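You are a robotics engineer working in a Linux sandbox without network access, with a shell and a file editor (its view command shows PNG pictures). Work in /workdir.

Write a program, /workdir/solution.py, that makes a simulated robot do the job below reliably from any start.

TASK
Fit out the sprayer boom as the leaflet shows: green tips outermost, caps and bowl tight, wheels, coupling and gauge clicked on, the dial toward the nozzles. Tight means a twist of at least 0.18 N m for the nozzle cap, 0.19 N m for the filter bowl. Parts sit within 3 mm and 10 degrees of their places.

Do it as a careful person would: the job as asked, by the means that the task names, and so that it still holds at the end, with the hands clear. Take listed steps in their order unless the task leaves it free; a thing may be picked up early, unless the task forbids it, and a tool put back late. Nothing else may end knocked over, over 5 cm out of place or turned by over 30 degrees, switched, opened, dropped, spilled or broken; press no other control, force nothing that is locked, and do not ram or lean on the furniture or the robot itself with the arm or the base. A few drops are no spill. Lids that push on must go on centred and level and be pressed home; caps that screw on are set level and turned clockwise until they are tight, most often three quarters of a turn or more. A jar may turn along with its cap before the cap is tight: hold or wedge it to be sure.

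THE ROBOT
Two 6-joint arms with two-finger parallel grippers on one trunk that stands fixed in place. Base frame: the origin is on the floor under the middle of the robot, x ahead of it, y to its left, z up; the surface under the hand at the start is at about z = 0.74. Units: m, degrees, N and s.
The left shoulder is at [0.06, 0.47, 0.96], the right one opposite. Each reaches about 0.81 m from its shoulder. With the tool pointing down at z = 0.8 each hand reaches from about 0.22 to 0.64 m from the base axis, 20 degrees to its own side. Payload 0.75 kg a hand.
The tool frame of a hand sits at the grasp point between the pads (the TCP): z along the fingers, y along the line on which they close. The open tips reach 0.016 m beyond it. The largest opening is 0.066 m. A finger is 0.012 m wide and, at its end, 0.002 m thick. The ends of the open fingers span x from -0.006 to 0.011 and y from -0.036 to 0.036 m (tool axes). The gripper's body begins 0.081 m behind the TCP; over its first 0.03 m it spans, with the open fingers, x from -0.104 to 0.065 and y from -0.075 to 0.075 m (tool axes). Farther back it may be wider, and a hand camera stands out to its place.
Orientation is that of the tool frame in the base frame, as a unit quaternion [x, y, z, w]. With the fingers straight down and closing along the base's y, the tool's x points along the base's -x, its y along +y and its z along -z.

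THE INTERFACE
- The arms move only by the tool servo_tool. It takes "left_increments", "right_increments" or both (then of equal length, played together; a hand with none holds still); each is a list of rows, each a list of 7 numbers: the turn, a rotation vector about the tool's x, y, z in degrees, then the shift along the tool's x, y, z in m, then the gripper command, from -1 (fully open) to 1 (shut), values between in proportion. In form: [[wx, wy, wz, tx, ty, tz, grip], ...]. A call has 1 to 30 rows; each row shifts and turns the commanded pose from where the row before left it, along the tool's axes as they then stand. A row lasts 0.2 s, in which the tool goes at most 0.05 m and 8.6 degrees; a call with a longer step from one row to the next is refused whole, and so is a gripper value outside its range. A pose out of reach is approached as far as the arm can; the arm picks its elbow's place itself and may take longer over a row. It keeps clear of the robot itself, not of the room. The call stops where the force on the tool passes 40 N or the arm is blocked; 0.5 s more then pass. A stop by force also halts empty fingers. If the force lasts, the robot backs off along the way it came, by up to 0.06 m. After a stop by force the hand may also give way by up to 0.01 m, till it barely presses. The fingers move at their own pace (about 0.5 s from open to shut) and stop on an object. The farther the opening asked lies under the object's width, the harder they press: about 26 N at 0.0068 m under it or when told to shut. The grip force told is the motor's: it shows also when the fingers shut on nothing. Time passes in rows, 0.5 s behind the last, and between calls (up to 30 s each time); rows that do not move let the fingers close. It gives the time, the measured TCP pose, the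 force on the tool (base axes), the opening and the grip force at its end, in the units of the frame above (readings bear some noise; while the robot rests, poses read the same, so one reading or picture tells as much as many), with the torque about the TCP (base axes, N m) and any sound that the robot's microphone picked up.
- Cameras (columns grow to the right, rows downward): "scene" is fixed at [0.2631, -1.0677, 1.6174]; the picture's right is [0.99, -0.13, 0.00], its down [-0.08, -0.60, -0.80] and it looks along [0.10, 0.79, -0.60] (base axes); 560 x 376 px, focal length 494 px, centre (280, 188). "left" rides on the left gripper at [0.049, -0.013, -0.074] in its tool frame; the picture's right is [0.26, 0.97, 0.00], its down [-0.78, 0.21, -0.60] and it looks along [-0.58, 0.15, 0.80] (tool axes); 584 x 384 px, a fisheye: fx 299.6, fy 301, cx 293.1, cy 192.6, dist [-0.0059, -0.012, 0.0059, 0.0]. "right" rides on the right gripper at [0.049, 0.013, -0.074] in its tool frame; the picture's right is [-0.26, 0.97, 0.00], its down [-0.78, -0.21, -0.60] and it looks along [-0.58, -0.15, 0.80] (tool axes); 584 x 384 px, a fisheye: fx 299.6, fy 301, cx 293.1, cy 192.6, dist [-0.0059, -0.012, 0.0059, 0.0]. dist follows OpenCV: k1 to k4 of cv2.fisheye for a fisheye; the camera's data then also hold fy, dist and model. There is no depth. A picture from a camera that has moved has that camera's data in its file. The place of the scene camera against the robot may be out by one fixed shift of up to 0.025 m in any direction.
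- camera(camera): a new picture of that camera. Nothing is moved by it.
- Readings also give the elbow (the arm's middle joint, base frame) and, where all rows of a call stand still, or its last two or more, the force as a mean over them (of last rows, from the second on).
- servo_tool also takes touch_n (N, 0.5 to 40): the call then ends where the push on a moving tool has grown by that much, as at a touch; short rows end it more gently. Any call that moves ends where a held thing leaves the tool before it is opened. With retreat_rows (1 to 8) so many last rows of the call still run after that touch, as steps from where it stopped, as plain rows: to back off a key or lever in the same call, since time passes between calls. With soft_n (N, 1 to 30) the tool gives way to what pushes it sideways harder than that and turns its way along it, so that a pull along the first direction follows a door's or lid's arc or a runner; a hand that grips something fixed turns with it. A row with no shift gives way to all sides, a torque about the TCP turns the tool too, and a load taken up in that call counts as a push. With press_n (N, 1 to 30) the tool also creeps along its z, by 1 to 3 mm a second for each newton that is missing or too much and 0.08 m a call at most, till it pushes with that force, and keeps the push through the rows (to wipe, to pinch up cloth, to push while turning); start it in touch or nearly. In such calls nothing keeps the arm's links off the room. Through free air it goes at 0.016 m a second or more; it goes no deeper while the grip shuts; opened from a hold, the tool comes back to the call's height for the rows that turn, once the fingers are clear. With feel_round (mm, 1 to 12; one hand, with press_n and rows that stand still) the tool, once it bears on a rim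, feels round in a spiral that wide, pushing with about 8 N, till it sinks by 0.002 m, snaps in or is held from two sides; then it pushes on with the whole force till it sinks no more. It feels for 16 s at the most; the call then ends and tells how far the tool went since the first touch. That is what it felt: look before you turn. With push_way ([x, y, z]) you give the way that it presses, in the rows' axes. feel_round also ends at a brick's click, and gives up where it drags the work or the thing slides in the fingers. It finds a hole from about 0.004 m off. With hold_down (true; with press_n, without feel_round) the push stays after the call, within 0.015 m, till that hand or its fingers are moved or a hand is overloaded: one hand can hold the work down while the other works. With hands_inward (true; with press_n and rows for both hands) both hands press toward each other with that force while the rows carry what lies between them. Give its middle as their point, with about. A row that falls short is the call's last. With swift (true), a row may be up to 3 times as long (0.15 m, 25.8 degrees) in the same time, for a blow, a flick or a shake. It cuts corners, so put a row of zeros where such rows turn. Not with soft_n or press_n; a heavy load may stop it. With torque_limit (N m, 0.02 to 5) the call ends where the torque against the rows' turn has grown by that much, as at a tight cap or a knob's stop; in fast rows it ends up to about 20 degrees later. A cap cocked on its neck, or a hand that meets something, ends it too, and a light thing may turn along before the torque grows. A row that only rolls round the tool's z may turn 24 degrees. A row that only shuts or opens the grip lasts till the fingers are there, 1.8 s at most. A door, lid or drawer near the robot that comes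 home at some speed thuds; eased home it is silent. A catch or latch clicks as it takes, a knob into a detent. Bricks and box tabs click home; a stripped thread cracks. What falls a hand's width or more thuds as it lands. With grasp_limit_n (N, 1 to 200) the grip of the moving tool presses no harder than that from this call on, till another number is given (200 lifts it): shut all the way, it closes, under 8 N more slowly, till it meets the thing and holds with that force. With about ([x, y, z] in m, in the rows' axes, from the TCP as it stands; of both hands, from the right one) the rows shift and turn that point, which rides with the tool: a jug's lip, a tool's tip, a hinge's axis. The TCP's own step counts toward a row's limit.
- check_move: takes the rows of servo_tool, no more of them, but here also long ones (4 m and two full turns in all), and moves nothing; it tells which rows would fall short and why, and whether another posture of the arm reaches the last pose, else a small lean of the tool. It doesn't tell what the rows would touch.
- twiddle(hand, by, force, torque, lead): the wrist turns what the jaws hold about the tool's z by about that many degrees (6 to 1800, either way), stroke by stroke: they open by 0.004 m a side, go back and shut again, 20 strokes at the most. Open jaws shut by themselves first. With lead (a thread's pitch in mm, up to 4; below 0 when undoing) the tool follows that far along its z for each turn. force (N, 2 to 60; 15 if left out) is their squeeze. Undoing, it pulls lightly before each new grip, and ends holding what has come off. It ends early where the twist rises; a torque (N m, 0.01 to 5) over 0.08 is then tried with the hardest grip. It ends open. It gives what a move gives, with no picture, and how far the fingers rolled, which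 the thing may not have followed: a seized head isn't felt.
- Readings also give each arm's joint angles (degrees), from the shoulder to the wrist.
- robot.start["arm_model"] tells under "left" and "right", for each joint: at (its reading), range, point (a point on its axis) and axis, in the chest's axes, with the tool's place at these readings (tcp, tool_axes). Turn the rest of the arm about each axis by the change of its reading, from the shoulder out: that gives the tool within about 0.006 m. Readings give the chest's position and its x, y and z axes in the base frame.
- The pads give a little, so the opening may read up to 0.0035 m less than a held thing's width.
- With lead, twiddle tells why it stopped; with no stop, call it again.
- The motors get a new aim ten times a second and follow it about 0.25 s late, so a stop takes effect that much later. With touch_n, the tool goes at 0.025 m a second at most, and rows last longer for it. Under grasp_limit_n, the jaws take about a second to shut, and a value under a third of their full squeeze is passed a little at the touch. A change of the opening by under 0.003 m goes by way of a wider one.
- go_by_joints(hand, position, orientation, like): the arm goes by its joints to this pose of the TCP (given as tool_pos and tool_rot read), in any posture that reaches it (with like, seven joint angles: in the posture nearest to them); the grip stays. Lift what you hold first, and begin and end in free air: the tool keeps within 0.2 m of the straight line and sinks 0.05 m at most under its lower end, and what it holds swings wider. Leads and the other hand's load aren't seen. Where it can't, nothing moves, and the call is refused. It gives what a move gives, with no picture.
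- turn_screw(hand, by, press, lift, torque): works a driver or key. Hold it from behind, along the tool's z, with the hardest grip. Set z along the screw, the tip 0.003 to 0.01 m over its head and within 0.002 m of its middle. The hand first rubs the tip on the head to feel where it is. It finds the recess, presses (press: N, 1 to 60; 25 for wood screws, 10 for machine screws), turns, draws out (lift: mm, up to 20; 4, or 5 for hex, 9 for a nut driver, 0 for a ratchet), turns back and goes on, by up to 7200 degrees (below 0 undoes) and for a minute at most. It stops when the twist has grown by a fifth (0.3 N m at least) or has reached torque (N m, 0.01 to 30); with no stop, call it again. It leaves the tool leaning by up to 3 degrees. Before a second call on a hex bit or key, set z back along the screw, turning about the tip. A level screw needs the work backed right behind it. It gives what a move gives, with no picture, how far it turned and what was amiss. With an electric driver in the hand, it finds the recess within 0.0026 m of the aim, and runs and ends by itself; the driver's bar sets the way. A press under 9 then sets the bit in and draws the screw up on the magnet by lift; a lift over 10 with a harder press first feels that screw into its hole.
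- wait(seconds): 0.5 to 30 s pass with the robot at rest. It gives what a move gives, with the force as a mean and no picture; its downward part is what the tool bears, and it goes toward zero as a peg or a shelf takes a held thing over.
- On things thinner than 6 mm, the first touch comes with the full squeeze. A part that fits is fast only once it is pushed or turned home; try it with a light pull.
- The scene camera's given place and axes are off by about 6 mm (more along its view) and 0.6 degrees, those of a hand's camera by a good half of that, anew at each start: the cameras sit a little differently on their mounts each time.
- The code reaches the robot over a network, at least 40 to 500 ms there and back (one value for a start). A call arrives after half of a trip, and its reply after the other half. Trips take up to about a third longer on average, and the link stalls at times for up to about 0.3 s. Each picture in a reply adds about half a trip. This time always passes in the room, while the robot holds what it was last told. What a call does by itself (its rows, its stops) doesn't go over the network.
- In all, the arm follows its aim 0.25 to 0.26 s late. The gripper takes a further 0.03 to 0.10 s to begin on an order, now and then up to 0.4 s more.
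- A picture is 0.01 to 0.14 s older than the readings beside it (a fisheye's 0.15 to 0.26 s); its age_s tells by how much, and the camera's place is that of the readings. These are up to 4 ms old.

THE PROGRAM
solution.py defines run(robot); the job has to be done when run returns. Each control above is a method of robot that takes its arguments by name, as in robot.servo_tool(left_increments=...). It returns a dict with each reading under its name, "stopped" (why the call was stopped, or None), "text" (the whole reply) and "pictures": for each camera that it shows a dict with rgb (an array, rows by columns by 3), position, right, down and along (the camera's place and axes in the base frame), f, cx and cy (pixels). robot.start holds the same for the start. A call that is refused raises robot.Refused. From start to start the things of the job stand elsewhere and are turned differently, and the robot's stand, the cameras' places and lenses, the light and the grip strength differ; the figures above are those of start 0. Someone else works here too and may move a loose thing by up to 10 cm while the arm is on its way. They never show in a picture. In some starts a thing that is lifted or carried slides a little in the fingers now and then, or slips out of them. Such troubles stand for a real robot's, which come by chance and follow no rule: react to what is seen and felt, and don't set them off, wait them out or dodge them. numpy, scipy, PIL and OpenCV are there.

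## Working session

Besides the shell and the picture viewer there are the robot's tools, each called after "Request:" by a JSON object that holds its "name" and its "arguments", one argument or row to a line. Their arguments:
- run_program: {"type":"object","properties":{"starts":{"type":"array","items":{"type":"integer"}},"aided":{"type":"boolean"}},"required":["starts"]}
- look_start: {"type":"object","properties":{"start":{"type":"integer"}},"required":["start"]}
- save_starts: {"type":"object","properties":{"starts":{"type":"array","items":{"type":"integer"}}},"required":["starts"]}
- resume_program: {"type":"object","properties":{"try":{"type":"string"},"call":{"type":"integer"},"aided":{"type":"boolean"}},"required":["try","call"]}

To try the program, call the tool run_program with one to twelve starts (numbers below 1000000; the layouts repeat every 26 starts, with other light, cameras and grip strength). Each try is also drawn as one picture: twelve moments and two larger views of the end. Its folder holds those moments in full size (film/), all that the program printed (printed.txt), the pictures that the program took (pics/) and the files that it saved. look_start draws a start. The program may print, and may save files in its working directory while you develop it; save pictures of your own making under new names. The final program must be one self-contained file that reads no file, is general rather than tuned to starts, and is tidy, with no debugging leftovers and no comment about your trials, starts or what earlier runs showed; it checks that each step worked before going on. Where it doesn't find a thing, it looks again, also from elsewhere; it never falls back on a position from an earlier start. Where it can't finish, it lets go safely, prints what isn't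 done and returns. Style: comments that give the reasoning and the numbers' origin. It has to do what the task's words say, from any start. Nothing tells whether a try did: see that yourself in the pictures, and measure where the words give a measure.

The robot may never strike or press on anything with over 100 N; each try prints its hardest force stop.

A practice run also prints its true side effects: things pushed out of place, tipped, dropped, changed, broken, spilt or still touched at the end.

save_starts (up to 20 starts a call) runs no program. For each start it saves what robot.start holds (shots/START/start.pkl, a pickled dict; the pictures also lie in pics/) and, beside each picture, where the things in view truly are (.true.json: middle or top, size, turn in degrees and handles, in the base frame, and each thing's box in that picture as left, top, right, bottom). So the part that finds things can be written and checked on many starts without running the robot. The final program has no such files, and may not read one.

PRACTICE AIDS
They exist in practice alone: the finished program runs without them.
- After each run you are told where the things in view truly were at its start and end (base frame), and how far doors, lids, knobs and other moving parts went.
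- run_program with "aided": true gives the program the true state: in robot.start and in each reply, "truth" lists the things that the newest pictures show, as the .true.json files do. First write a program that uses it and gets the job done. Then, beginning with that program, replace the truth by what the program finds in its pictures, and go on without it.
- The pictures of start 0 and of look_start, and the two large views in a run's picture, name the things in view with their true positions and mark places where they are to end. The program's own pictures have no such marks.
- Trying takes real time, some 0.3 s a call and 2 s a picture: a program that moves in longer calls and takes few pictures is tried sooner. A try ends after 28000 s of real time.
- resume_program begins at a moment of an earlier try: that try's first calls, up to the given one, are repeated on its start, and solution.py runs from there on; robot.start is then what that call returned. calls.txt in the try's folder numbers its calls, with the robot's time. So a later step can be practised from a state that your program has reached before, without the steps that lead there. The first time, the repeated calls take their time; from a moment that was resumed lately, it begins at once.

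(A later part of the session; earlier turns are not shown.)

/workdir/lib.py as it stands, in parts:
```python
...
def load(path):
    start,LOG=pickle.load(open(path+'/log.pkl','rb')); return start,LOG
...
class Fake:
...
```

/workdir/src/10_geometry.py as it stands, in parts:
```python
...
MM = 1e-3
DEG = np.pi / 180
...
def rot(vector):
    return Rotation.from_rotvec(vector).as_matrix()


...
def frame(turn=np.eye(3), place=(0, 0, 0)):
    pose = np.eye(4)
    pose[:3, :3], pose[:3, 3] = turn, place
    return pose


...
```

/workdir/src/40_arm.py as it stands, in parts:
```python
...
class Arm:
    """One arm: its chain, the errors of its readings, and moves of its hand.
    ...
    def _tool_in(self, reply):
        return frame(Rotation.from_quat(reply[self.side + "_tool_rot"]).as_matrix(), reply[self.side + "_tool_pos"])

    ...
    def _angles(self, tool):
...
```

```bash
cd /workdir; grep -v 'settle\|search\|^  File\|^    \|^Trace' runs/008_start25/note.txt | cut -c1-200; cat > b14.py <<'E'
from lib import *
start,LOG=load('runs/008_start25'); a=Arm(Fake(start),'left'); prev=start; n=0
for e in LOG:
    if e[0]=='x': continue
    n+=1
    if e[0]!='servo_tool': continue
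    if 'left_increments' in e[1] and len(e[1]['left_increments'])<=4 and n>36 and n<110:
        T0=a._tool_in(prev); T=T0
        for row in e[1]['left_increments']: T=T@frame(rot(np.multiply(row[:3],DEG)),row[3:6])
        T1=a._tool_in(e[2]); J=lambda r:np.array(r['left_joint angles'])[[0,1,3,4,5,6]]
        print(n,len(e[1]['left_increments']),'aim',(a._angles(T)-a._angles(T0))/DEG,'got',J(e[2])-J(prev),'dp',(T-T0)[:3,3]/MM,(T1-T0)[:3,3]/MM,round(e[2]['time_s']-prev['time_s'],1))
    prev=e[2]
E
python3 b14.py
```

```text
[17] cal left 8 8 [ 0.    0.04 -0.68 -3.2   3.97  0.51  0.1   0.16  0.11] [-0.25  1.08  1.1  -0.17] [ 42.39 -14.22 -93.72]
[34] cal right 8 8 [ 0.53 -0.28  0.34  1.07 -1.94 -3.38 -0.24  0.   -0.76] [-0.38  0.13 -0.39 -0.62] [ 44.79  11.24 -91.74]
[55] surveyed 52.52 [0.42 0.08]
[55] SEAT strainer at 50 mm along the boom
[55]   pick strainer [0.45 0.31 0.75] left direct 0.6 pitch 12.0
[57]     inspect []
[57] TROUBLE the strainer is no longer where it was
[57]   pick strainer [0.54 0.17 0.75] left direct 0.6 pitch 12.0
[60]     inspect [(128, (0.47), (0.77), 0)]
[60]     moved [ 0.43 -1.53  0.05]
[73]     shut 19.4 32.6 pinch [-0.42 -0.16 -2.21]
[75]     held 0.52 w 19.4 pinch [-1.68  0.09 -1.81] dfoot [-1.71 -0.06  0.48] drot [ 0.7  -0.96  0.09] on boom [130.61  83.    25.64] [0.66 1.02]
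[77]     boom 0.66 426 [-1.32 -0.52  0.13] [-0.21 -0.01 -0.1 ]
[77]     held 0.47 w 19.4 pinch [-1.88  0.16 -1.09] dfoot [ 0.22 -0.2   0.62] drot [ 0.51  0.9  -0.32] on boom [-38.01  50.29  86.1 ] [ 0.04 -0.63]
[79]     boom 0.65 441 [-0.32  0.21 -0.3 ] [-0.08 -0.09 -0.04]
[79]     held 0.51 w 19.4 pinch [-1.55  0.06 -2.04] dfoot [ 0.23  0.01 -0.92] drot [-0.24 -0.21  0.07] on boom [-39.17  52.13  76.53] [-0.3   0.34]
[84]     over foot [ 0.67 -0.46 30.98] goal [ 0.67 -0.46 30.98] F [-2.5, 3.3, -0.1] Tz 0.03 -0.04 lag 0.0 w 19.4
[85]     in foot [-0.01 -0.07 23.79] goal [ 0.67 -0.46 23.3 ] F [1.0, -0.8, 1.7] Tz -0.05 0.05 lag -0.06 w 19.4
[86]     in foot [ 0.19 -1.34 20.63] goal [ 0.67 -0.46 19.3 ] F [1.4, -3.1, 1.4] Tz -0.05 0.05 lag -0.16 w 19.4
[87]     down foot [ 0.21 -1.03  5.07] goal [ 0.67 -0.46  5.  ] F [1.3, -0.5, 2.3] Tz -0.05 0.04 lag 0.06 w 19.4
[88]     down foot [ 0.28 -0.98  1.53] goal [ 0.67 -0.46 -0.  ] F [1.7, -1.3, 1.5] Tz -0.02 0.0 lag 0.03 w 19.4
[90]     boom 0.64 357 [ 0.16 -0.09  0.02] [-0.01  0.28  0.02]
[90]     held 0.47 w 19.4 pinch [-1.48  0.03 -2.06] dfoot [-0.85 -0.04  0.15] drot [ 0.13 -1.97  0.46] on boom [-36.84  48.23  48.86] [-0.15  2.34]
[95]     boom 0.65 625 [-0.11  0.29 -0.36] [ 0.02 -0.18  0.07]
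[95]     RESULT 0.65 [-0.09  0.24  1.43] [-0.13 -0.18 -0.77]
[95] SEAT red tip at 50 mm along the boom
[95]   pick red tip [0.54 0.3  0.75] left direct 0.2 pitch 6.0
[97]     inspect [(153, (0.61), (0.85), 115), (153, (0.61), (0.84), 115), (127, (0.57), (0.75), 180), (116, (0.47), (0.86), 0), (82, (0.35), (0.86), 32)]
[97]     moved [-0.1   4.74 12.77]
[100]    ! left hand out of reach, approached as far as the arm can: row 4 (row 4: joint 2, 5 at its end (1 is at the shoulder); short by 0.011 m and 1.0 degrees)
[103]    ! left hand out of reach, approached as far as the arm can: row 2 (row 2: joint 2, 5 at its end (1 is at the shoulder); short by 0.011 m and 1.0 degrees)
[107]    ! left hand out of reach, approached as far as the arm can: row 1 (row 1: joint 2, 5 at its end (1 is at the shoulder); short by 0.011 m and 3.0 degrees)
[108]    ! left hand out of reach, approached as far as the arm can: row 2 (row 2: joint 2, 5 at its end (1 is at the shoulder); short by 0.009 m and 2.0 degrees)
[110]    ! left hand out of reach, approached as far as the arm can: row 3 (row 3: joint 2, 5 at its end (1 is at the shoulder); short by 0.01 m and 1.0 degrees)
[112]    ! left hand out of reach, approached as far as the arm can: row 4 (row 4: joint 2, 5 at its end (1 is at the shoulder); short by 0.003 m and 1.0 degrees)
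[113]     shut 0.0 24.8 pinch [-188.16  140.48  -59.22]
[115]     held 0.0 w 0.0 pinch [-188.16   -0.    -59.22] dfoot [   0.   -140.31    0.  ] drot [-0.61  0.    0.2 ] on boom [  6.35 228.45  98.51] [-12.75 -49.72]
[118]    ! left hand out of reach, approached as far as the arm can: row 5 (row 5: the arm would meet the robot's body; short by 0.015 m and 0.0 degrees)
[119]     boom 0.55 105 [ 0.56 -1.21  3.2 ] [-0.26  1.   -0.27]
[119]     held 0.0 w 0.0 pinch [-188.16   -0.    -59.22] dfoot [0. 0. 0.] drot [-0. -0. -0.] on boom [-32.14  48.47 147.96] [-0.46  0.18]
[120]    ! left hand out of reach, approached as far as the arm can: row 1 (row 1: the arm would meet the robot's body; short by 0.01 m and 1.0 degrees)
[121]     boom 0.54 102 [0.48 0.84 5.78] [-0.1   2.32 -0.24]
[121]     held 0.0 w 0.0 pinch [-188.16   -0.    -59.22] dfoot [0. 0. 0.] drot [-0.  0. -0.] on boom [-27.47  49.07 147.03] [1.87 0.22]
[122]    ! left hand out of reach, approached as far as the arm can: row 1 (row 1: the arm would meet the robot's body; short by 0.014 m and 1.0 degrees)
[123]    ! left hand out of reach, approached as far as the arm can: row 1 (row 1: the arm would meet the robot's body; short by 0.012 m and 1.0 degrees)
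[124]    ! left hand out of reach, approached as far as the arm can: row 1 (row 1: the arm would meet the robot's body; short by 0.013 m and 1.0 degrees)
[125]    ! left hand out of reach, approached as far as the arm can: row 1 (row 1: the arm would meet the robot's body; short by 0.014 m and 1.0 degrees)
[126]    ! left hand out of reach, approached as far as the arm can: row 1 (row 1: the arm would meet the robot's body; short by 0.014 m and 1.0 degrees)
[126]     over foot [ 8.32 -0.07 74.68] goal [ 8.32 -0.07 74.68] F [0.1, -0.5, 1.5] Tz 0.06 -0.04 lag 0.0 w 0.0
[127]    ! left hand out of reach, approached as far as the arm can: row 1 (row 1: the arm would meet the robot's body; short by 0.004 m and 0.0 degrees)
[128]     in foot [ 8.28  0.41 74.25] goal [ 8.32 -0.07  2.  ] F [-1.3, 0.5, 0.7] Tz 0.04 -0.01 lag -5.5 w 0.0
[129]     in foot [ 8.52  0.8  73.3 ] goal [ 8.32 -0.07 -2.  ] F [-0.4, 1.9, 1.3] Tz -0.01 -0.02 lag -5.81 w 0.0
[130] Traceback (most recent call last):
<run_path>.Trouble: the boom is not where it should show

[130] real 271 cpu 66
61 2 aim [ 0.68  0.59  0.64 -0.73 -1.76  0.75] got [-0.1  1.4 -0.2  0.9 -0.9 -0.9] dp [ 3.82  3.68 -8.32] [ -1.1  -1.1 -12.6] 2.7
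62 1 aim [ 0.06 -2.5   0.72  0.53 -0.89 -0.61] got [-0.2 -1.2  0.9 -0.1 -1.2 -0.1] dp [ 6.7  -1.14 21.73] [4.1 0.4 8.3] 1.3
63 1 aim [-0.67  2.24 -1.02  0.03  0.67 -0.24] got [ 0.   0.4 -0.2 -0.4  0.2  0.5] dp [ -6.93  -3.85 -17.51] [-0.1  1.3 -3.1] 1.2
64 1 aim [ 0.01 -0.   -0.   -1.14  0.34  0.83] got [ 0.1  0.2 -0.4  0.6  0.6 -0.1] dp [-2.54 -2.45  0.42] [-1.8 -2.3  0. ] 1.2
65 1 aim [-0.   -0.   -0.    0.66  0.14 -0.64] got [ 0.1  0.   0.   0.   0.1 -0.1] dp [ 0.47  1.97 -0.32] [-0.6 -0.2 -0.2] 1.4
66 1 aim [-0.   -0.   -0.    0.35  0.01 -0.15] got [ 0.   0.1 -0.2 -0.2  0.3  0.1] dp [ 0.43  0.9  -0.13] [0.3 0.3 0.3] 1.1
67 4 aim [-0.    1.35  1.08 -0.61 -1.84  0.94] got [ 0.   1.2  0.9  0.4 -2.1 -0.5] dp [ -3.75   0.67 -18.29] [ -1.7   0.5 -15.5] 2.0
68 1 aim [-0.01  0.    0.    0.73 -0.37 -0.66] got [ 0.   0.3  0.  -0.4 -0.4  0. ] dp [ 2.07  1.34 -0.2 ] [ 1.2  0.9 -3.3] 1.2
69 1 aim [ 0.06 -2.21  0.02 -0.57  0.49  0.63] got [ 0.  -0.6  0.   0.3  0.6 -0.3] dp [ 3.81 -3.68 22.34] [-0.6 -1.3  6.2] 1.4
70 1 aim [-0.01 -0.    0.    0.78 -0.43 -0.69] got [ 0.  -0.2  0.3 -0.6 -0.6  0.5] dp [ 2.35  1.37 -0.17] [1.6 1.3 0.2] 1.2
71 1 aim [ 0.    0.   -0.   -0.75  0.34  0.68] got [ 0.  -0.2  0.3  0.5 -0.1 -0.4] dp [-2.02 -1.43  0.2 ] [-1.5 -0.8  0.5] 1.2
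72 1 aim [-0.    0.    0.    0.59 -0.44 -0.61] got [ 0.  -0.1  0.2 -0.6 -0.2  0. ] dp [ 2.11  0.88 -0.1 ] [1.  0.9 0. ] 1.2
73 1 aim [0. 0. 0. 0. 0. 0.] got [ 0.  -0.1 -0.1  0.  -0.4  0.6] dp [0. 0. 0.] [ 1.3 -0.4  0.7] 1.4
78 4 aim [ 0.88  0.65  1.09 -0.79 -2.13  0.65] got [-0.3  0.4  1.8  0.9 -2.6 -0.4] dp [ 3.99  4.11 -9.39] [ -1.2   1.9 -10.3] 2.9
80 1 aim [ 0.06 -1.43  0.11 -0.04 -0.73  0.17] got [ 0.   0.   0.  -0.2 -0.5  0.1] dp [ 3.29 -2.67 12.02] [ 1.6 -0.5  0.4] 2.2
81 1 aim [ 0.    0.    0.   -0.13 -0.16  0.09] got [-0.1  0.   0.   0.5 -0.2 -0.1] dp [ 0.17 -0.58  0.13] [ 0.4 -0.7  0.5] 1.1
82 1 aim [-0.6   2.11 -2.13  0.85  2.07  0.2 ] got [ 0.   0.7 -1.3 -0.7  1.6 -0.3] dp [-1.08 -3.77 -8.29] [ 2.4  0.1 -0.5] 1.3
83 1 aim [ 0.01 -0.03 -0.   -1.02  0.31  0.36] got [ 0.   0.  -0.1  0.7  0.6 -0.3] dp [-2.42 -1.09  0.22] [-2.5 -0.2 -0.5] 1.2
84 1 aim [-0.    0.01  0.01  0.6  -0.46 -0.64] got [ 0.   0.1 -0.4 -0.3  0.2  0.1] dp [2.07 0.05 0.07] [ 1.5 -0.7  1.4] 1.3
85 4 aim [ 0.02  0.75  1.26 -0.58 -1.19  0.76] got [ 0.   0.5  0.9  0.3 -1.6 -0.4] dp [ -4.19   2.97 -11.81] [-1.   0.5 -7.1] 1.8
86 2 aim [ 0.01  0.4   0.22 -0.07 -0.61  0.11] got [ 0.   0.1  0.5  0.1 -1.1 -0.1] dp [ 0.02  0.08 -3.97] [-0.1 -0.9 -3.1] 1.4
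88 3 aim [ 0.02  0.54  0.21 -0.11 -0.74  0.15] got [ 0.1  0.3  0.3  0.1 -0.7 -0.2] dp [ 0.04  0.07 -4.96] [-0.1  0.1 -3.5] 1.6
89 1 aim [0. 0. 0. 0. 0. 0.] got [0. 0. 0. 0. 0. 0.] dp [0. 0. 0.] [ 0.   0.  -0.2] 1.2
91 1 aim [-0.22 -2.    0.68  0.01 -0.73 -0.31] got [ 0.  -0.3  0.5 -0.1 -0.8  0.2] dp [ 0.41 -2.79 13.87] [-0.3  0.   0.5] 2.1
92 1 aim [0. 0. 0. 0. 0. 0.] got [ 0.  -0.1  0.2  0.1  0.   0. ] dp [0. 0. 0.] [-0.8  0.6 -0.2] 1.4
94 2 aim [0. 0. 0. 0. 0. 0.] got [ 0.  -0.1 -0.1 -0.1 -0.2  0.3] dp [0. 0. 0.] [ 0.7 -1.   1.5] 1.6
```

```bash
cd /workdir && wc -l src/* exp/* && cat build.sh lib.py edit.py
```

```text
  222 src/10_geometry.py
   78 src/20_models.py
   83 src/25_parts.py
  162 src/30_vision.py
  211 src/40_arm.py
   91 src/50_boom.py
  214 src/60_bench.py
  200 src/70_plan.py
  132 src/75_crew.py
  101 src/80_job.py
   44 exp/base0.py
   68 exp/base1.py
   19 exp/e1.py
   29 exp/e2.py
   28 exp/e3.py
   52 exp/e4.py
   22 exp/rec.py
 1756 total
#!/bin/bash
# build.sh exp/eN.py -> dev build; build.sh final -> clean build
cd /workdir
if [ "$1" = final ]; then cat src/*.py | grep -v '#D$' > solution.py; else cat src/*.py exp/rec.py $1 > solution.py; fi
python3 -m py_compile solution.py && wc -l solution.py
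import glob,pickle,json,sys,os,time
for f in sorted(glob.glob('/workdir/src/*.py')): exec(compile(open(f).read(),f,'exec'))
np.set_printoptions(suppress=True,linewidth=200,precision=2)
def load(path):
    start,LOG=pickle.load(open(path+'/log.pkl','rb')); return start,LOG
def pic(entry):
    p=list(entry[2]['pictures'].values())[0]; return dict(p,rgb=cv2.imdecode(p['rgb'],1))
def save(name,rgb): cv2.imwrite('/workdir/v/'+name,np.clip(np.asarray(rgb),0,255).astype(np.uint8)[:,:,::-1])
def montage(ims,cols):
    ims=list(ims)+[0*ims[0]]*(-len(ims)%cols)
    return np.vstack([np.hstack(ims[i:i+cols]) for i in range(0,len(ims),cols)])
class Fake:
    def __init__(s,start): s.start=start
def sub(f,a,b):
    s=open(f).read(); assert s.count(a)==1,(f,a,s.count(a)); open(f,'w').write(s.replace(a,b))
class Replay:
    def __init__(s,start): s.start=start
    def camera(s,camera): return {'pictures':{camera:s.next}}
def replay_views(path):
    start,LOG=load(path); rb=Replay(start); A={h:Arm(rb,h) for h in('left','right')}; out=[]
    for e in LOG:
        if e[0]=='servo_tool':
            for a in A.values(): a.reply=e[2]; a.tool=a._tool_in(e[2])
        if e[0]=='camera':
            a=A[e[1]['camera']]; rb.next=pic(e); out.append((a,a.look()))
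    for a in A.values(): a.reply=start
    return list(A.values()),out
def calibrated(s):
    arms,V=replay_views(f'runs/007_start{s}'); B=Boom(arms); B.pose,c=pickle.load(open(f'runs/007_start{s}/cal.pkl','rb'))
    for a,(e,m) in zip(arms,c): a.error,a.mount=e,m
    return arms,B,[(a,a.placed(v)) for a,v in V[:22]]
def truth(s):
    T={}
    for f in glob.glob(f'/workdir/shots/{s%26}/pics/*.true.json'):
        for t in json.load(open(f))['things']: T[t['name'],tuple(t['centre'])]=t
    return list(T.values())
NAMES={'nozzle strainer':'strainer','green spray tip':'green tip','red spray tip':'red tip','nozzle cap':'cap','pressure gauge':'gauge','hose coupling':'coupling','gauge block':'block'}
def note(*a): pass
def sub(f,a,b):
    s=open(f).read(); assert s.count(a)==1,(f,a,s.count(a)); open(f,'w').write(s.replace(a,b))
def span(f,a,b,new):
    "replace from a up to (not including) b; b None = end"
    s=open(f).read(); assert s.count(a)==1,(f,a,s.count(a)); i=s.index(a); j=s.index(b,i+1) if b else len(s); open(f,'w').write(s[:i]+new+s[j:])
import glob
G,M,P,V,A,B,BE=[glob.glob('/workdir/src/%d*'%n)[0] for n in(10,20,25,30,40,50,60)]
PL,J='/workdir/src/70_plan.py','/workdir/src/80_job.py'
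```

```bash
cd /workdir && cat src/10_geometry.py src/20_models.py src/25_parts.py
```

```text
import copy
import itertools

import cv2
import numpy as np
from scipy.optimize import least_squares
from scipy.spatial import ConvexHull
from scipy.spatial.transform import Rotation

MM = 1e-3
DEG = np.pi / 180
EX, EY, UP = np.eye(3)


# ---------------------------------------------------------------- geometry
# Poses are 4 x 4 matrices, in metres; angles are in radians.

def norm(v):
    return np.linalg.norm(v, axis=-1)


def unit(v):
    v = np.asarray(v, float)
    return v / np.maximum(norm(v), 1e-12)[..., None]


def level(v):
    """The horizontal share of a vector."""
    return np.asarray(v, float) * [1, 1, 0]


def rot(vector):
    return Rotation.from_rotvec(vector).as_matrix()


def rotvec(matrix):
    return Rotation.from_matrix(matrix[:3, :3]).as_rotvec()


def yaw_matrix(a):
    return np.array([[np.cos(a), -np.sin(a), 0], [np.sin(a), np.cos(a), 0], [0, 0, 1]])


def pitch_matrix(a):
    return np.array([[np.cos(a), 0, np.sin(a)], [0, 1, 0], [-np.sin(a), 0, np.cos(a)]])


def angle_between(a, b):
    return np.arccos(np.clip(unit(a) @ unit(b), -1, 1))


def swing(a, b):
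    """The shortest turn that takes direction a to direction b."""
    return rot(unit(np.cross(a, b) + 1e-12 * EX) * angle_between(a, b))


def wrap(angle, period=2 * np.pi):
    return (angle + period / 2) % period - period / 2


def frame(turn=np.eye(3), place=(0, 0, 0)):
    pose = np.eye(4)
    pose[:3, :3], pose[:3, 3] = turn, place
    return pose


def shift(offset):
    return frame(place=offset)


def raised(pose, height):
    return shift(UP * height) @ pose


def inv(pose):
    return frame(pose[:3, :3].T, -pose[:3, :3].T @ pose[:3, 3])


def apply(pose, points):
    return np.asarray(points) @ pose[:3, :3].T + pose[:3, 3]


def turn_about(point, turn):
    return frame(turn, point - turn @ point)


def grid(*axes):
    return np.stack(np.meshgrid(*axes, indexing="ij"), -1).reshape(-1, len(axes))


def spread(*deviations):
    """The information matrix of independent errors with these deviations."""
    return np.diag(1 / np.square(deviations))


# ---------------------------------------------------------------- solids

def lathe(profile, at=(0, 0, 0), axis=UP):
    """Cone faces from a profile in mm.

    The profile lists (radius, height) points, up the outside and in over the
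    top; a colour between them paints the faces that follow.
    """
    faces, last, colour = [], None, None
    for entry in profile:
        if len(entry) == 3:
            colour = entry
            continue
        if last is not None:
            faces.append(("cone", np.multiply(at, MM), axis, np.multiply([*last, *entry], MM), colour))
        last = entry
    return faces


def hull(corners, colour):
    return [("hull", np.multiply(corners, MM), colour)]


def box(xs, ys, zs, colour):
    return hull(list(itertools.product(xs, ys, zs)), colour)


class Shape:
    """A rigid thing of cone faces and convex blocks, to be seen along rays."""

    SIDE_SHADE = 0.62   # a wall's brightness against a top's, lit from above

    def __init__(self, pieces, spacing):
        cones = [p[1:] for p in pieces if p[0] == "cone"]
        self.origin, self.axis, profile, colour = (
            np.array([c[i] for c in cones], float).reshape(-1, n) for i, n in enumerate((3, 3, 4, 3)))
        self.r0, self.z0, self.r1, self.z1 = profile.T
        self.length = np.hypot(self.r1 - self.r0, self.z1 - self.z0)
        # Each face is the line n_r * r + n_z * z = offset, turned round its axis.
        self.n_r, self.n_z = (self.z1 - self.z0) / self.length, (self.r0 - self.r1) / self.length
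        self.offset = self.n_r * self.r0 + self.n_z * self.z0
        self.colour = colour * self._shade(self.n_z * self.axis[:, 2])
        self.blocks = []
        edges = self._rims(spacing)
        for _, corners, paint in (p for p in pieces if p[0] == "hull"):
            edges += self._add_block(corners, paint, spacing)
        self.points, self.tangents = (np.concatenate(e) for e in zip(*edges))
        counts = np.where(abs(self.n_r) > 0.1, np.round(self.length / spacing), 0).astype(int)
        self.limb_face = np.repeat(np.arange(len(counts)), counts)
        self.limb_share = np.concatenate([(np.arange(n) + 0.5) / max(n, 1) for n in [0, *counts]])
        self.centre = (self.points.min(0) + self.points.max(0)) / 2
        self.radius = norm(self.points - self.centre).max() + spacing

    def _shade(self, upward):
        return (self.SIDE_SHADE + (1 - self.SIDE_SHADE) * np.clip(upward, 0, 1))[:, None]

    def _rims(self, spacing):
        rims = {}
        for origin, axis, *ends in zip(self.origin, self.axis, self.r0, self.z0, self.r1, self.z1):
            for r, z in (ends[:2], ends[2:]):
                turn = np.linspace(0, 2 * np.pi, int(2 * np.pi * r / spacing), endpoint=False)
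                out = np.c_[np.cos(turn), np.sin(turn), 0 * turn] @ swing(UP, axis).T
                rims[(*origin, r, z)] = (origin + z * axis + r * out, np.cross(axis, out))
        return list(rims.values())

    def _add_block(self, corners, paint, spacing):
        body = ConvexHull(corners)
        planes = np.unique(body.equations.round(8), axis=0)
        self.blocks.append((planes, np.multiply(paint, self._shade(planes[:, 2]))))
        on_plane = abs(corners @ planes[:, :3].T + planes[:, 3]) < 1e-6
        edges = []
        for i, j in itertools.combinations(range(len(corners)), 2):
            normals = planes[on_plane[i] & on_plane[j], :3]
            if len(normals) > 1 and (normals @ normals.T).min() < 0.9:
                line = corners[j] - corners[i]
                share = np.linspace(0, 1, int(norm(line) / spacing + 0.37) + 2)[1:-1, None]
                edges.append((corners[i] + share * line, unit(line) + 0 * share))
        return edges

    def cast(self, eye, rays):
        """Depth and colour of the first face that each ray from the eye meets."""
        depth, colour = np.full(len(rays), np.inf), np.zeros((len(rays), 3))
        if len(self.r0):
            start = eye - self.origin
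            z, dz = (start * self.axis).sum(1), rays @ self.axis.T
            a, b, c = 1 - dz ** 2, rays @ start.T - z * dz, (start ** 2).sum(1) - z ** 2
            k, dk, weight = self.offset - self.n_z * z, -self.n_z * dz, self.n_r ** 2 + 1e-10
            qa, qb, qc = weight * a - dk ** 2, weight * b - k * dk, weight * c - k ** 2
            ray, face = np.nonzero((qb ** 2 > qa * qc) & (qa != 0))
            qa, qb, a, b, dz = (v[ray, face] for v in (qa, qb, a, b, dz))
            found = np.full((len(rays), len(z)), np.inf)
            for sign in (-1, 1):
                t = (sign * np.sqrt(qb ** 2 - qa * qc[face]) - qb) / qa
                out = np.sqrt(abs(a * t * t + 2 * b * t + c[face])) - self.r0[face]
                up = z[face] + t * dz - self.z0[face]
                along = up * self.n_r[face] - out * self.n_z[face]
                hit = ((t > 0) & (along >= 0) & (along <= self.length[face])
                       & (abs(out * self.n_r[face] + up * self.n_z[face]) < 1e-5))
                found[ray[hit], face[hit]] = np.minimum(found[ray[hit], face[hit]], t[hit])
            depth, colour = found.min(1), self.colour[found.argmin(1)]
        for planes, paints in self.blocks:
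            closing = rays @ planes[:, :3].T + 1e-12
            t = -(planes[:, :3] @ eye + planes[:, 3]) / closing
            entries = np.where(closing < 0, t, -np.inf)
            enter, leave = entries.max(1), np.where(closing > 0, t, np.inf).min(1)
            hit = (enter > 0) & (enter < leave) & (enter < depth)
            depth[hit], colour[hit] = enter[hit], paints[entries[hit].argmax(1)]
        return depth, colour

    def edges(self, eye):
        """Points and tangents of all rims, creases and outlines, seen from the eye."""
        i, share = self.limb_face, self.limb_share
        axis, start = self.axis[i], eye - self.origin[i]
        height = (start * axis).sum(1)
        toward = start - height[:, None] * axis
        cos = (self.offset[i] - self.n_z[i] * height) / (self.n_r[i] * norm(toward) + 1e-12)
        cos, toward = np.clip(cos, -1, 1)[:, None], unit(toward)
        dr, dz = (self.r1 - self.r0)[i, None], (self.z1 - self.z0)[i, None]
        points, tangents = [self.points], [self.tangents]
        for side in (-1, 1):
            out = cos * toward + side * np.sqrt(1 - cos ** 2) * np.cross(axis, toward)
            line = dr * out + dz * axis
            points.append(self.origin[i] + self.r0[i, None] * out + self.z0[i, None] * axis + share[:, None] * line)
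            tangents.append(unit(line))
        return np.concatenate(points), np.concatenate(tangents)


# ---------------------------------------------------------------- the things
# Sizes are in mm, measured on the parts. Colours are those of a top face in a
# picture scaled so that the bench is TABLE.

TABLE, PLATE, WHITE, STEEL = (185, 185, 185), (85, 90, 100), (240, 240, 240), (290, 290, 290)
BLACK, HOLE, FINGER, BRASS, BORE = (28, 28, 29), (4, 4, 4), (42, 42, 42), (225, 180, 85), (90, 55, 15)

TABLE_Z = 0.74
PIXEL_CENTRE = 0.5      # the given centre counts from a pixel's corner

# The boom's frame: on the bench under the plate's middle, x from the nozzles
# toward the feed pipe, y toward the coupling.
PLATE_HALF = (78.5, 194.5)
NOZZLE_X, FEED_X, VALVE_X = -37, 47, 6
NOZZLE_YS, VALVE_YS = (150, 50, -50, -150), (100, -100)
FILTER_Y, SOCKET_Y, PLUG_Y = 42, -32, 165


def about(middle, half):
    return middle - half, middle + half


def boom_shape():
    pipe_z = 32.2
    pieces = box(about(0, PLATE_HALF[0]), about(0, PLATE_HALF[1]), (0, 10), PLATE)
    pieces += box((-76.3, -63.7), about(0, 42.2), (9, 10.3), WHITE)
    for x, y in [(NOZZLE_X, y) for y in (-125, -26, 26, 125)] + [(FEED_X, 122), (FEED_X, -72)]:
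        pieces += box(about(x, 14.8), about(y, 6.8), (10, 44), WHITE)
    for y in NOZZLE_YS:
        pieces += box(about(NOZZLE_X, 12.6), about(y, 11.6), (18.5, 46), BLACK)
        pieces += lathe([BLACK, (10.4, 46), (10.4, 73.4), (7.6, 73.4), HOLE, (7.6, 47), (0, 47)], (NOZZLE_X, y, 0))
    for y in VALVE_YS:
        pieces += lathe([BLACK, (0, 7.4), (11.4, 7.4), (11.4, 15.8), (9.5, 15.8), STEEL, (9.5, 179.3), BLACK,
                         (11.4, 179.3), (11.4, 187.5), (0, 187.5)], (NOZZLE_X, 0, pipe_z), np.sign(y) * EY)
        pieces += lathe([BLACK, (8.5, NOZZLE_X), (8.5, FEED_X)], (0, y, pipe_z), EX)
        pieces += box(about(VALVE_X, 12.4), about(y, 11.5), (19.2, 49.2), BLACK)
        pieces += lathe([BRASS, (8.8, 49.2), (8.8, 56.9), (3.7, 56.9), (3.7, 68.7), (2.7, 69.7), (0, 69.7)],
                        (VALVE_X, y, 0))
    pieces += lathe([BLACK, (0, -111.7), (9.3, -111.7), (9.3, PLUG_Y)], (FEED_X, 0, pipe_z), EY)
    pieces += lathe([BLACK, (22.7, 10), (22.7, 47.2), (17.5, 47.2), (17.5, 59.4), (15.5, 59.4), HOLE, (15.5, 52),
                     (10.4, 52), (10.4, 60.4), BLACK, (0, 60.4)], (FEED_X, FILTER_Y, 0))
    pieces += lathe([BRASS, (12.2, 10), (12.2, 48), (13.1, 48), (13.1, 49.8), (10.9, 51.4), (10.9, 66.2),
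                     (9.9, 67.2), (6.2, 67.2), BORE, (6.2, 50), (0, 50)], (FEED_X, SOCKET_Y, 0))
    pieces += lathe([BRASS, (12.6, 10), (12.6, 51), (6.8, 51), (6.8, 70.4), (5.3, 71.9), (0, 71.9)],
                    (FEED_X, PLUG_Y, 0))
    return Shape(pieces, 4 * MM)


def leaflet_shape():
    """An A3 sheet that leans back by 30 degrees, with the two dark drawings of its last row."""
    def sheet(corners, front, colour):
        return hull(np.array([(x, y, z) for y, z in corners for x in (front, 1)]) @ pitch_matrix(30 * DEG).T, colour)

    return Shape(sheet(itertools.product(about(0, 210), (6, 308)), 0, STEEL)
                 + sheet(itertools.product((-194, -56), (23, 79)), -0.1, PLATE)
                 + sheet(((95, 39), (79, 68), (-43, 53), (-35, 21)), -0.1, PLATE), 6 * MM)


BOOM, LEAFLET = boom_shape(), leaflet_shape()

# The hand's frame has the tool's axes and lies midway between the fingers'
# end edges, which are 16 mm beyond the TCP and 3.5 mm toward the camera.
HAND_IN_TOOL = shift([3.5 * MM, 0, 16 * MM])
FULL_OPENING = 66 * MM

# One finger of a shut hand: a wedge whose inner face falls back by 5.5
# degrees, on a thicker root.
FINGER_WEDGE = ([(x, y, 0) for x in (-4.93, 4.93) for y in (0, 1.76)]
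                + [(x, y, -53) for x in (-23.3, 15.75) for y in (5.09, 24.89)])
FINGER_ROOT = [(x, y, z) for y in (4.5, 29)
               for x, z in ((-24, -52), (16, -52), (26, -60), (27, -76), (20, -101), (-38, -101))]


def finger_pair(corners, opening):
    return [piece for side in (1, -1)
            for piece in hull([(x, side * (y + opening / MM / 2), z) for x, y, z in corners], FINGER)]




BLUE, RED, GREEN, YELLOW, ORANGE = (75, 125, 198), (218, 60, 48), (90, 140, 65), (232, 188, 58), (228, 115, 48)
MESH, SMOKE, GREY, RIM, WOOD = (170, 170, 172), (118, 112, 102), (142, 144, 150), (275, 275, 275), (208, 180, 128)


class Kind:
    """A sort of loose thing. Its frame is under its middle as it stands, z up its axis.

    hue: the range of hues (degrees) that gives it away, or None for a dark thing.
    period: the turn about z after which it looks the same again, 0 if it is round.
    rests: (tilt, spin) in degrees of the other ways in which it can lie.
    pinch: the height at which it is gripped. grips: (spin, width) of each way to grip it.
    """

    def __init__(self, name, pieces, hue, period=0, rests=(), pinch=0, grips=()):
        self.name, self.hue, self.period, self.pinch = name, hue, period * DEG, pinch * MM
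        self.shape = Shape(pieces, max(1.5 * MM, Shape(pieces, 2 * MM).radius / 18))
        self.height = self.shape.points[:, 2].max()
        self.grips = [(spin * DEG, width * MM) for spin, width in grips]
        self.rests = [self.laid(pitch_matrix(tilt * DEG) @ yaw_matrix(spin * DEG)) for tilt, spin in [(0, 0), *rests]]

    def laid(self, turn):
        """So turned, with its middle over the origin and its lowest point at 0."""
        return frame(turn, -level(turn @ self.shape.centre) - UP * (self.shape.points @ turn[2]).min())

    def yaws(self, rest, step):
        period = self.period if abs(rest[2, 2]) > 0.99 else 2 * np.pi
        return np.linspace(0, period, max(1, round(period / step)), endpoint=False)


def all_round(width):
    return [(spin, width) for spin in range(0, 360, 12)]


def tip_kind(name, colour, hue):
    profile = [colour, (0, 0), (3.8, 0), (3.8, 5), (10, 5), (10, 7.6), (5.9, 7.6), (5.9, 20.5), (4.3, 22.2), (0, 22.2)]
    return Kind(name, lathe(profile), hue, rests=[(107, 0), (39, 0), (180, 0)], pinch=15.5, grips=all_round(11.8))


GREEN_TIP, RED_TIP = tip_kind("green tip", GREEN, (75, 160)), tip_kind("red tip", RED, (-15, 13))
STRAINER = Kind(
    "strainer",
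    lathe([BLUE, (0, 0), (7, 0), (7, 3), (6.7, 3), MESH, (6.7, 19.5), BLUE, (6.9, 19.5), (6.9, 26.3), (10.5, 26.3),
           (10.5, 28), (9.9, 28.6), (4.9, 28.6), (35, 65, 120), (4.9, 20), (0, 20)]),
    (195, 235), rests=[(83, 0), (180, 0)], pinch=27.4, grips=all_round(21))
CAP = Kind(
    "cap",
    lathe([(90, 65, 15), (0, 16), (12, 16), (12, 0), YELLOW, (15.5, 0), (15.5, 17.7), (228, 210, 105),
           (14.5, 18.7), (6.5, 18.7), (6.5, 18), (65, 45, 15), (0, 18)])
    + box((15, 20.7), (-1.9, 1.9), (1.8, 17.3), YELLOW) + box((-20.7, -15), (-1.9, 1.9), (1.8, 17.3), YELLOW),
    (39, 68), period=180, rests=[(180, 0), (90, 45), (90, -45)], pinch=11,
    grips=[(side + spin, 31) for side in (0, 180) for spin in range(-42, 43, 14)])     # clear of the wings
SCREEN = Kind(
    "filter screen",
    lathe([BLACK, (0, 0), (10.9, 0), WHITE, (12.5, 0), (12.5, 4), (14.5, 4), (14.5, 6), (13.5, 6), MESH, (13.5, 48),
           RIM, (14.5, 48), (14.5, 52), (10.9, 52), FINGER, (0, 52)]),
    None, rests=[(90, 0)], pinch=44, grips=all_round(27))
BOWL = Kind(
    "filter bowl",
    lathe([BLACK, (0, 20), (18, 20), (18, 0), SMOKE, (22.3, 0), (22.3, 12), (21.6, 12.5), (21.6, 57), (18, 61), (0, 61)]),
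    None, rests=[(90, 0), (180, 0)], pinch=47, grips=all_round(43))
WHEEL = Kind(
    "valve wheel",
    lathe([(70, 10, 8), (0, 0), (4, 0), RED, (7.5, 0), (7.5, 11.7)])
    + [piece for lobe in (0, 60, 120) for piece in hull(
        np.array([(i * x, j * y, z) for i in (1, -1) for j in (1, -1) for z in (11.7, 20.6)
                  for x, y in ((16, 1.3), (11.35, 6.55))]) @ yaw_matrix(lobe * DEG), RED)],
    (-15, 13), period=60, rests=[(180, 0), (59, 30), (90, 30)], pinch=16.5,
    grips=[(spin, 27.5) for spin in range(0, 360, 60)])     # each finger between two lobes
GAUGE = Kind(       # the dial faces its -x
    "gauge",
    lathe([BRASS, (0, 0), (5.7, 0), (5.7, 28)])
    + lathe([FINGER, (0, -11.1), (23.5, -11.1), (25, -9.6), (25, 9.6), (23.5, 11.1), (22.4, 11.1), STEEL, (0, 11.1)],
            (0, 0, 51.3), -EX),
    None, period=360, rests=[(90, 0), (90, 180)], pinch=53, grips=[(0, 50), (180, 50), (90, 22), (270, 22)])
COUPLING = Kind(
    "coupling",
    lathe([BLACK, (0, 0), (7.3, 0), ORANGE, (13.3, 0), (13.3, 20), (10.7, 20), GREY, (10.7, 26), (7.3, 26), (7.3, 36),
           (5.2, 46), (0, 46)]),
    (12, 31), rests=[(90, 0), (106, 0)], pinch=15, grips=all_round(26.6))
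RACK = Kind("rack", box(about(0, 25.5), about(0, 90), (0, 15), WOOD), (22, 48), period=180)
BLOCK = Kind("block", box(about(0, 35), about(0, 40), (0, 20), WOOD), (22, 48), period=180)
```

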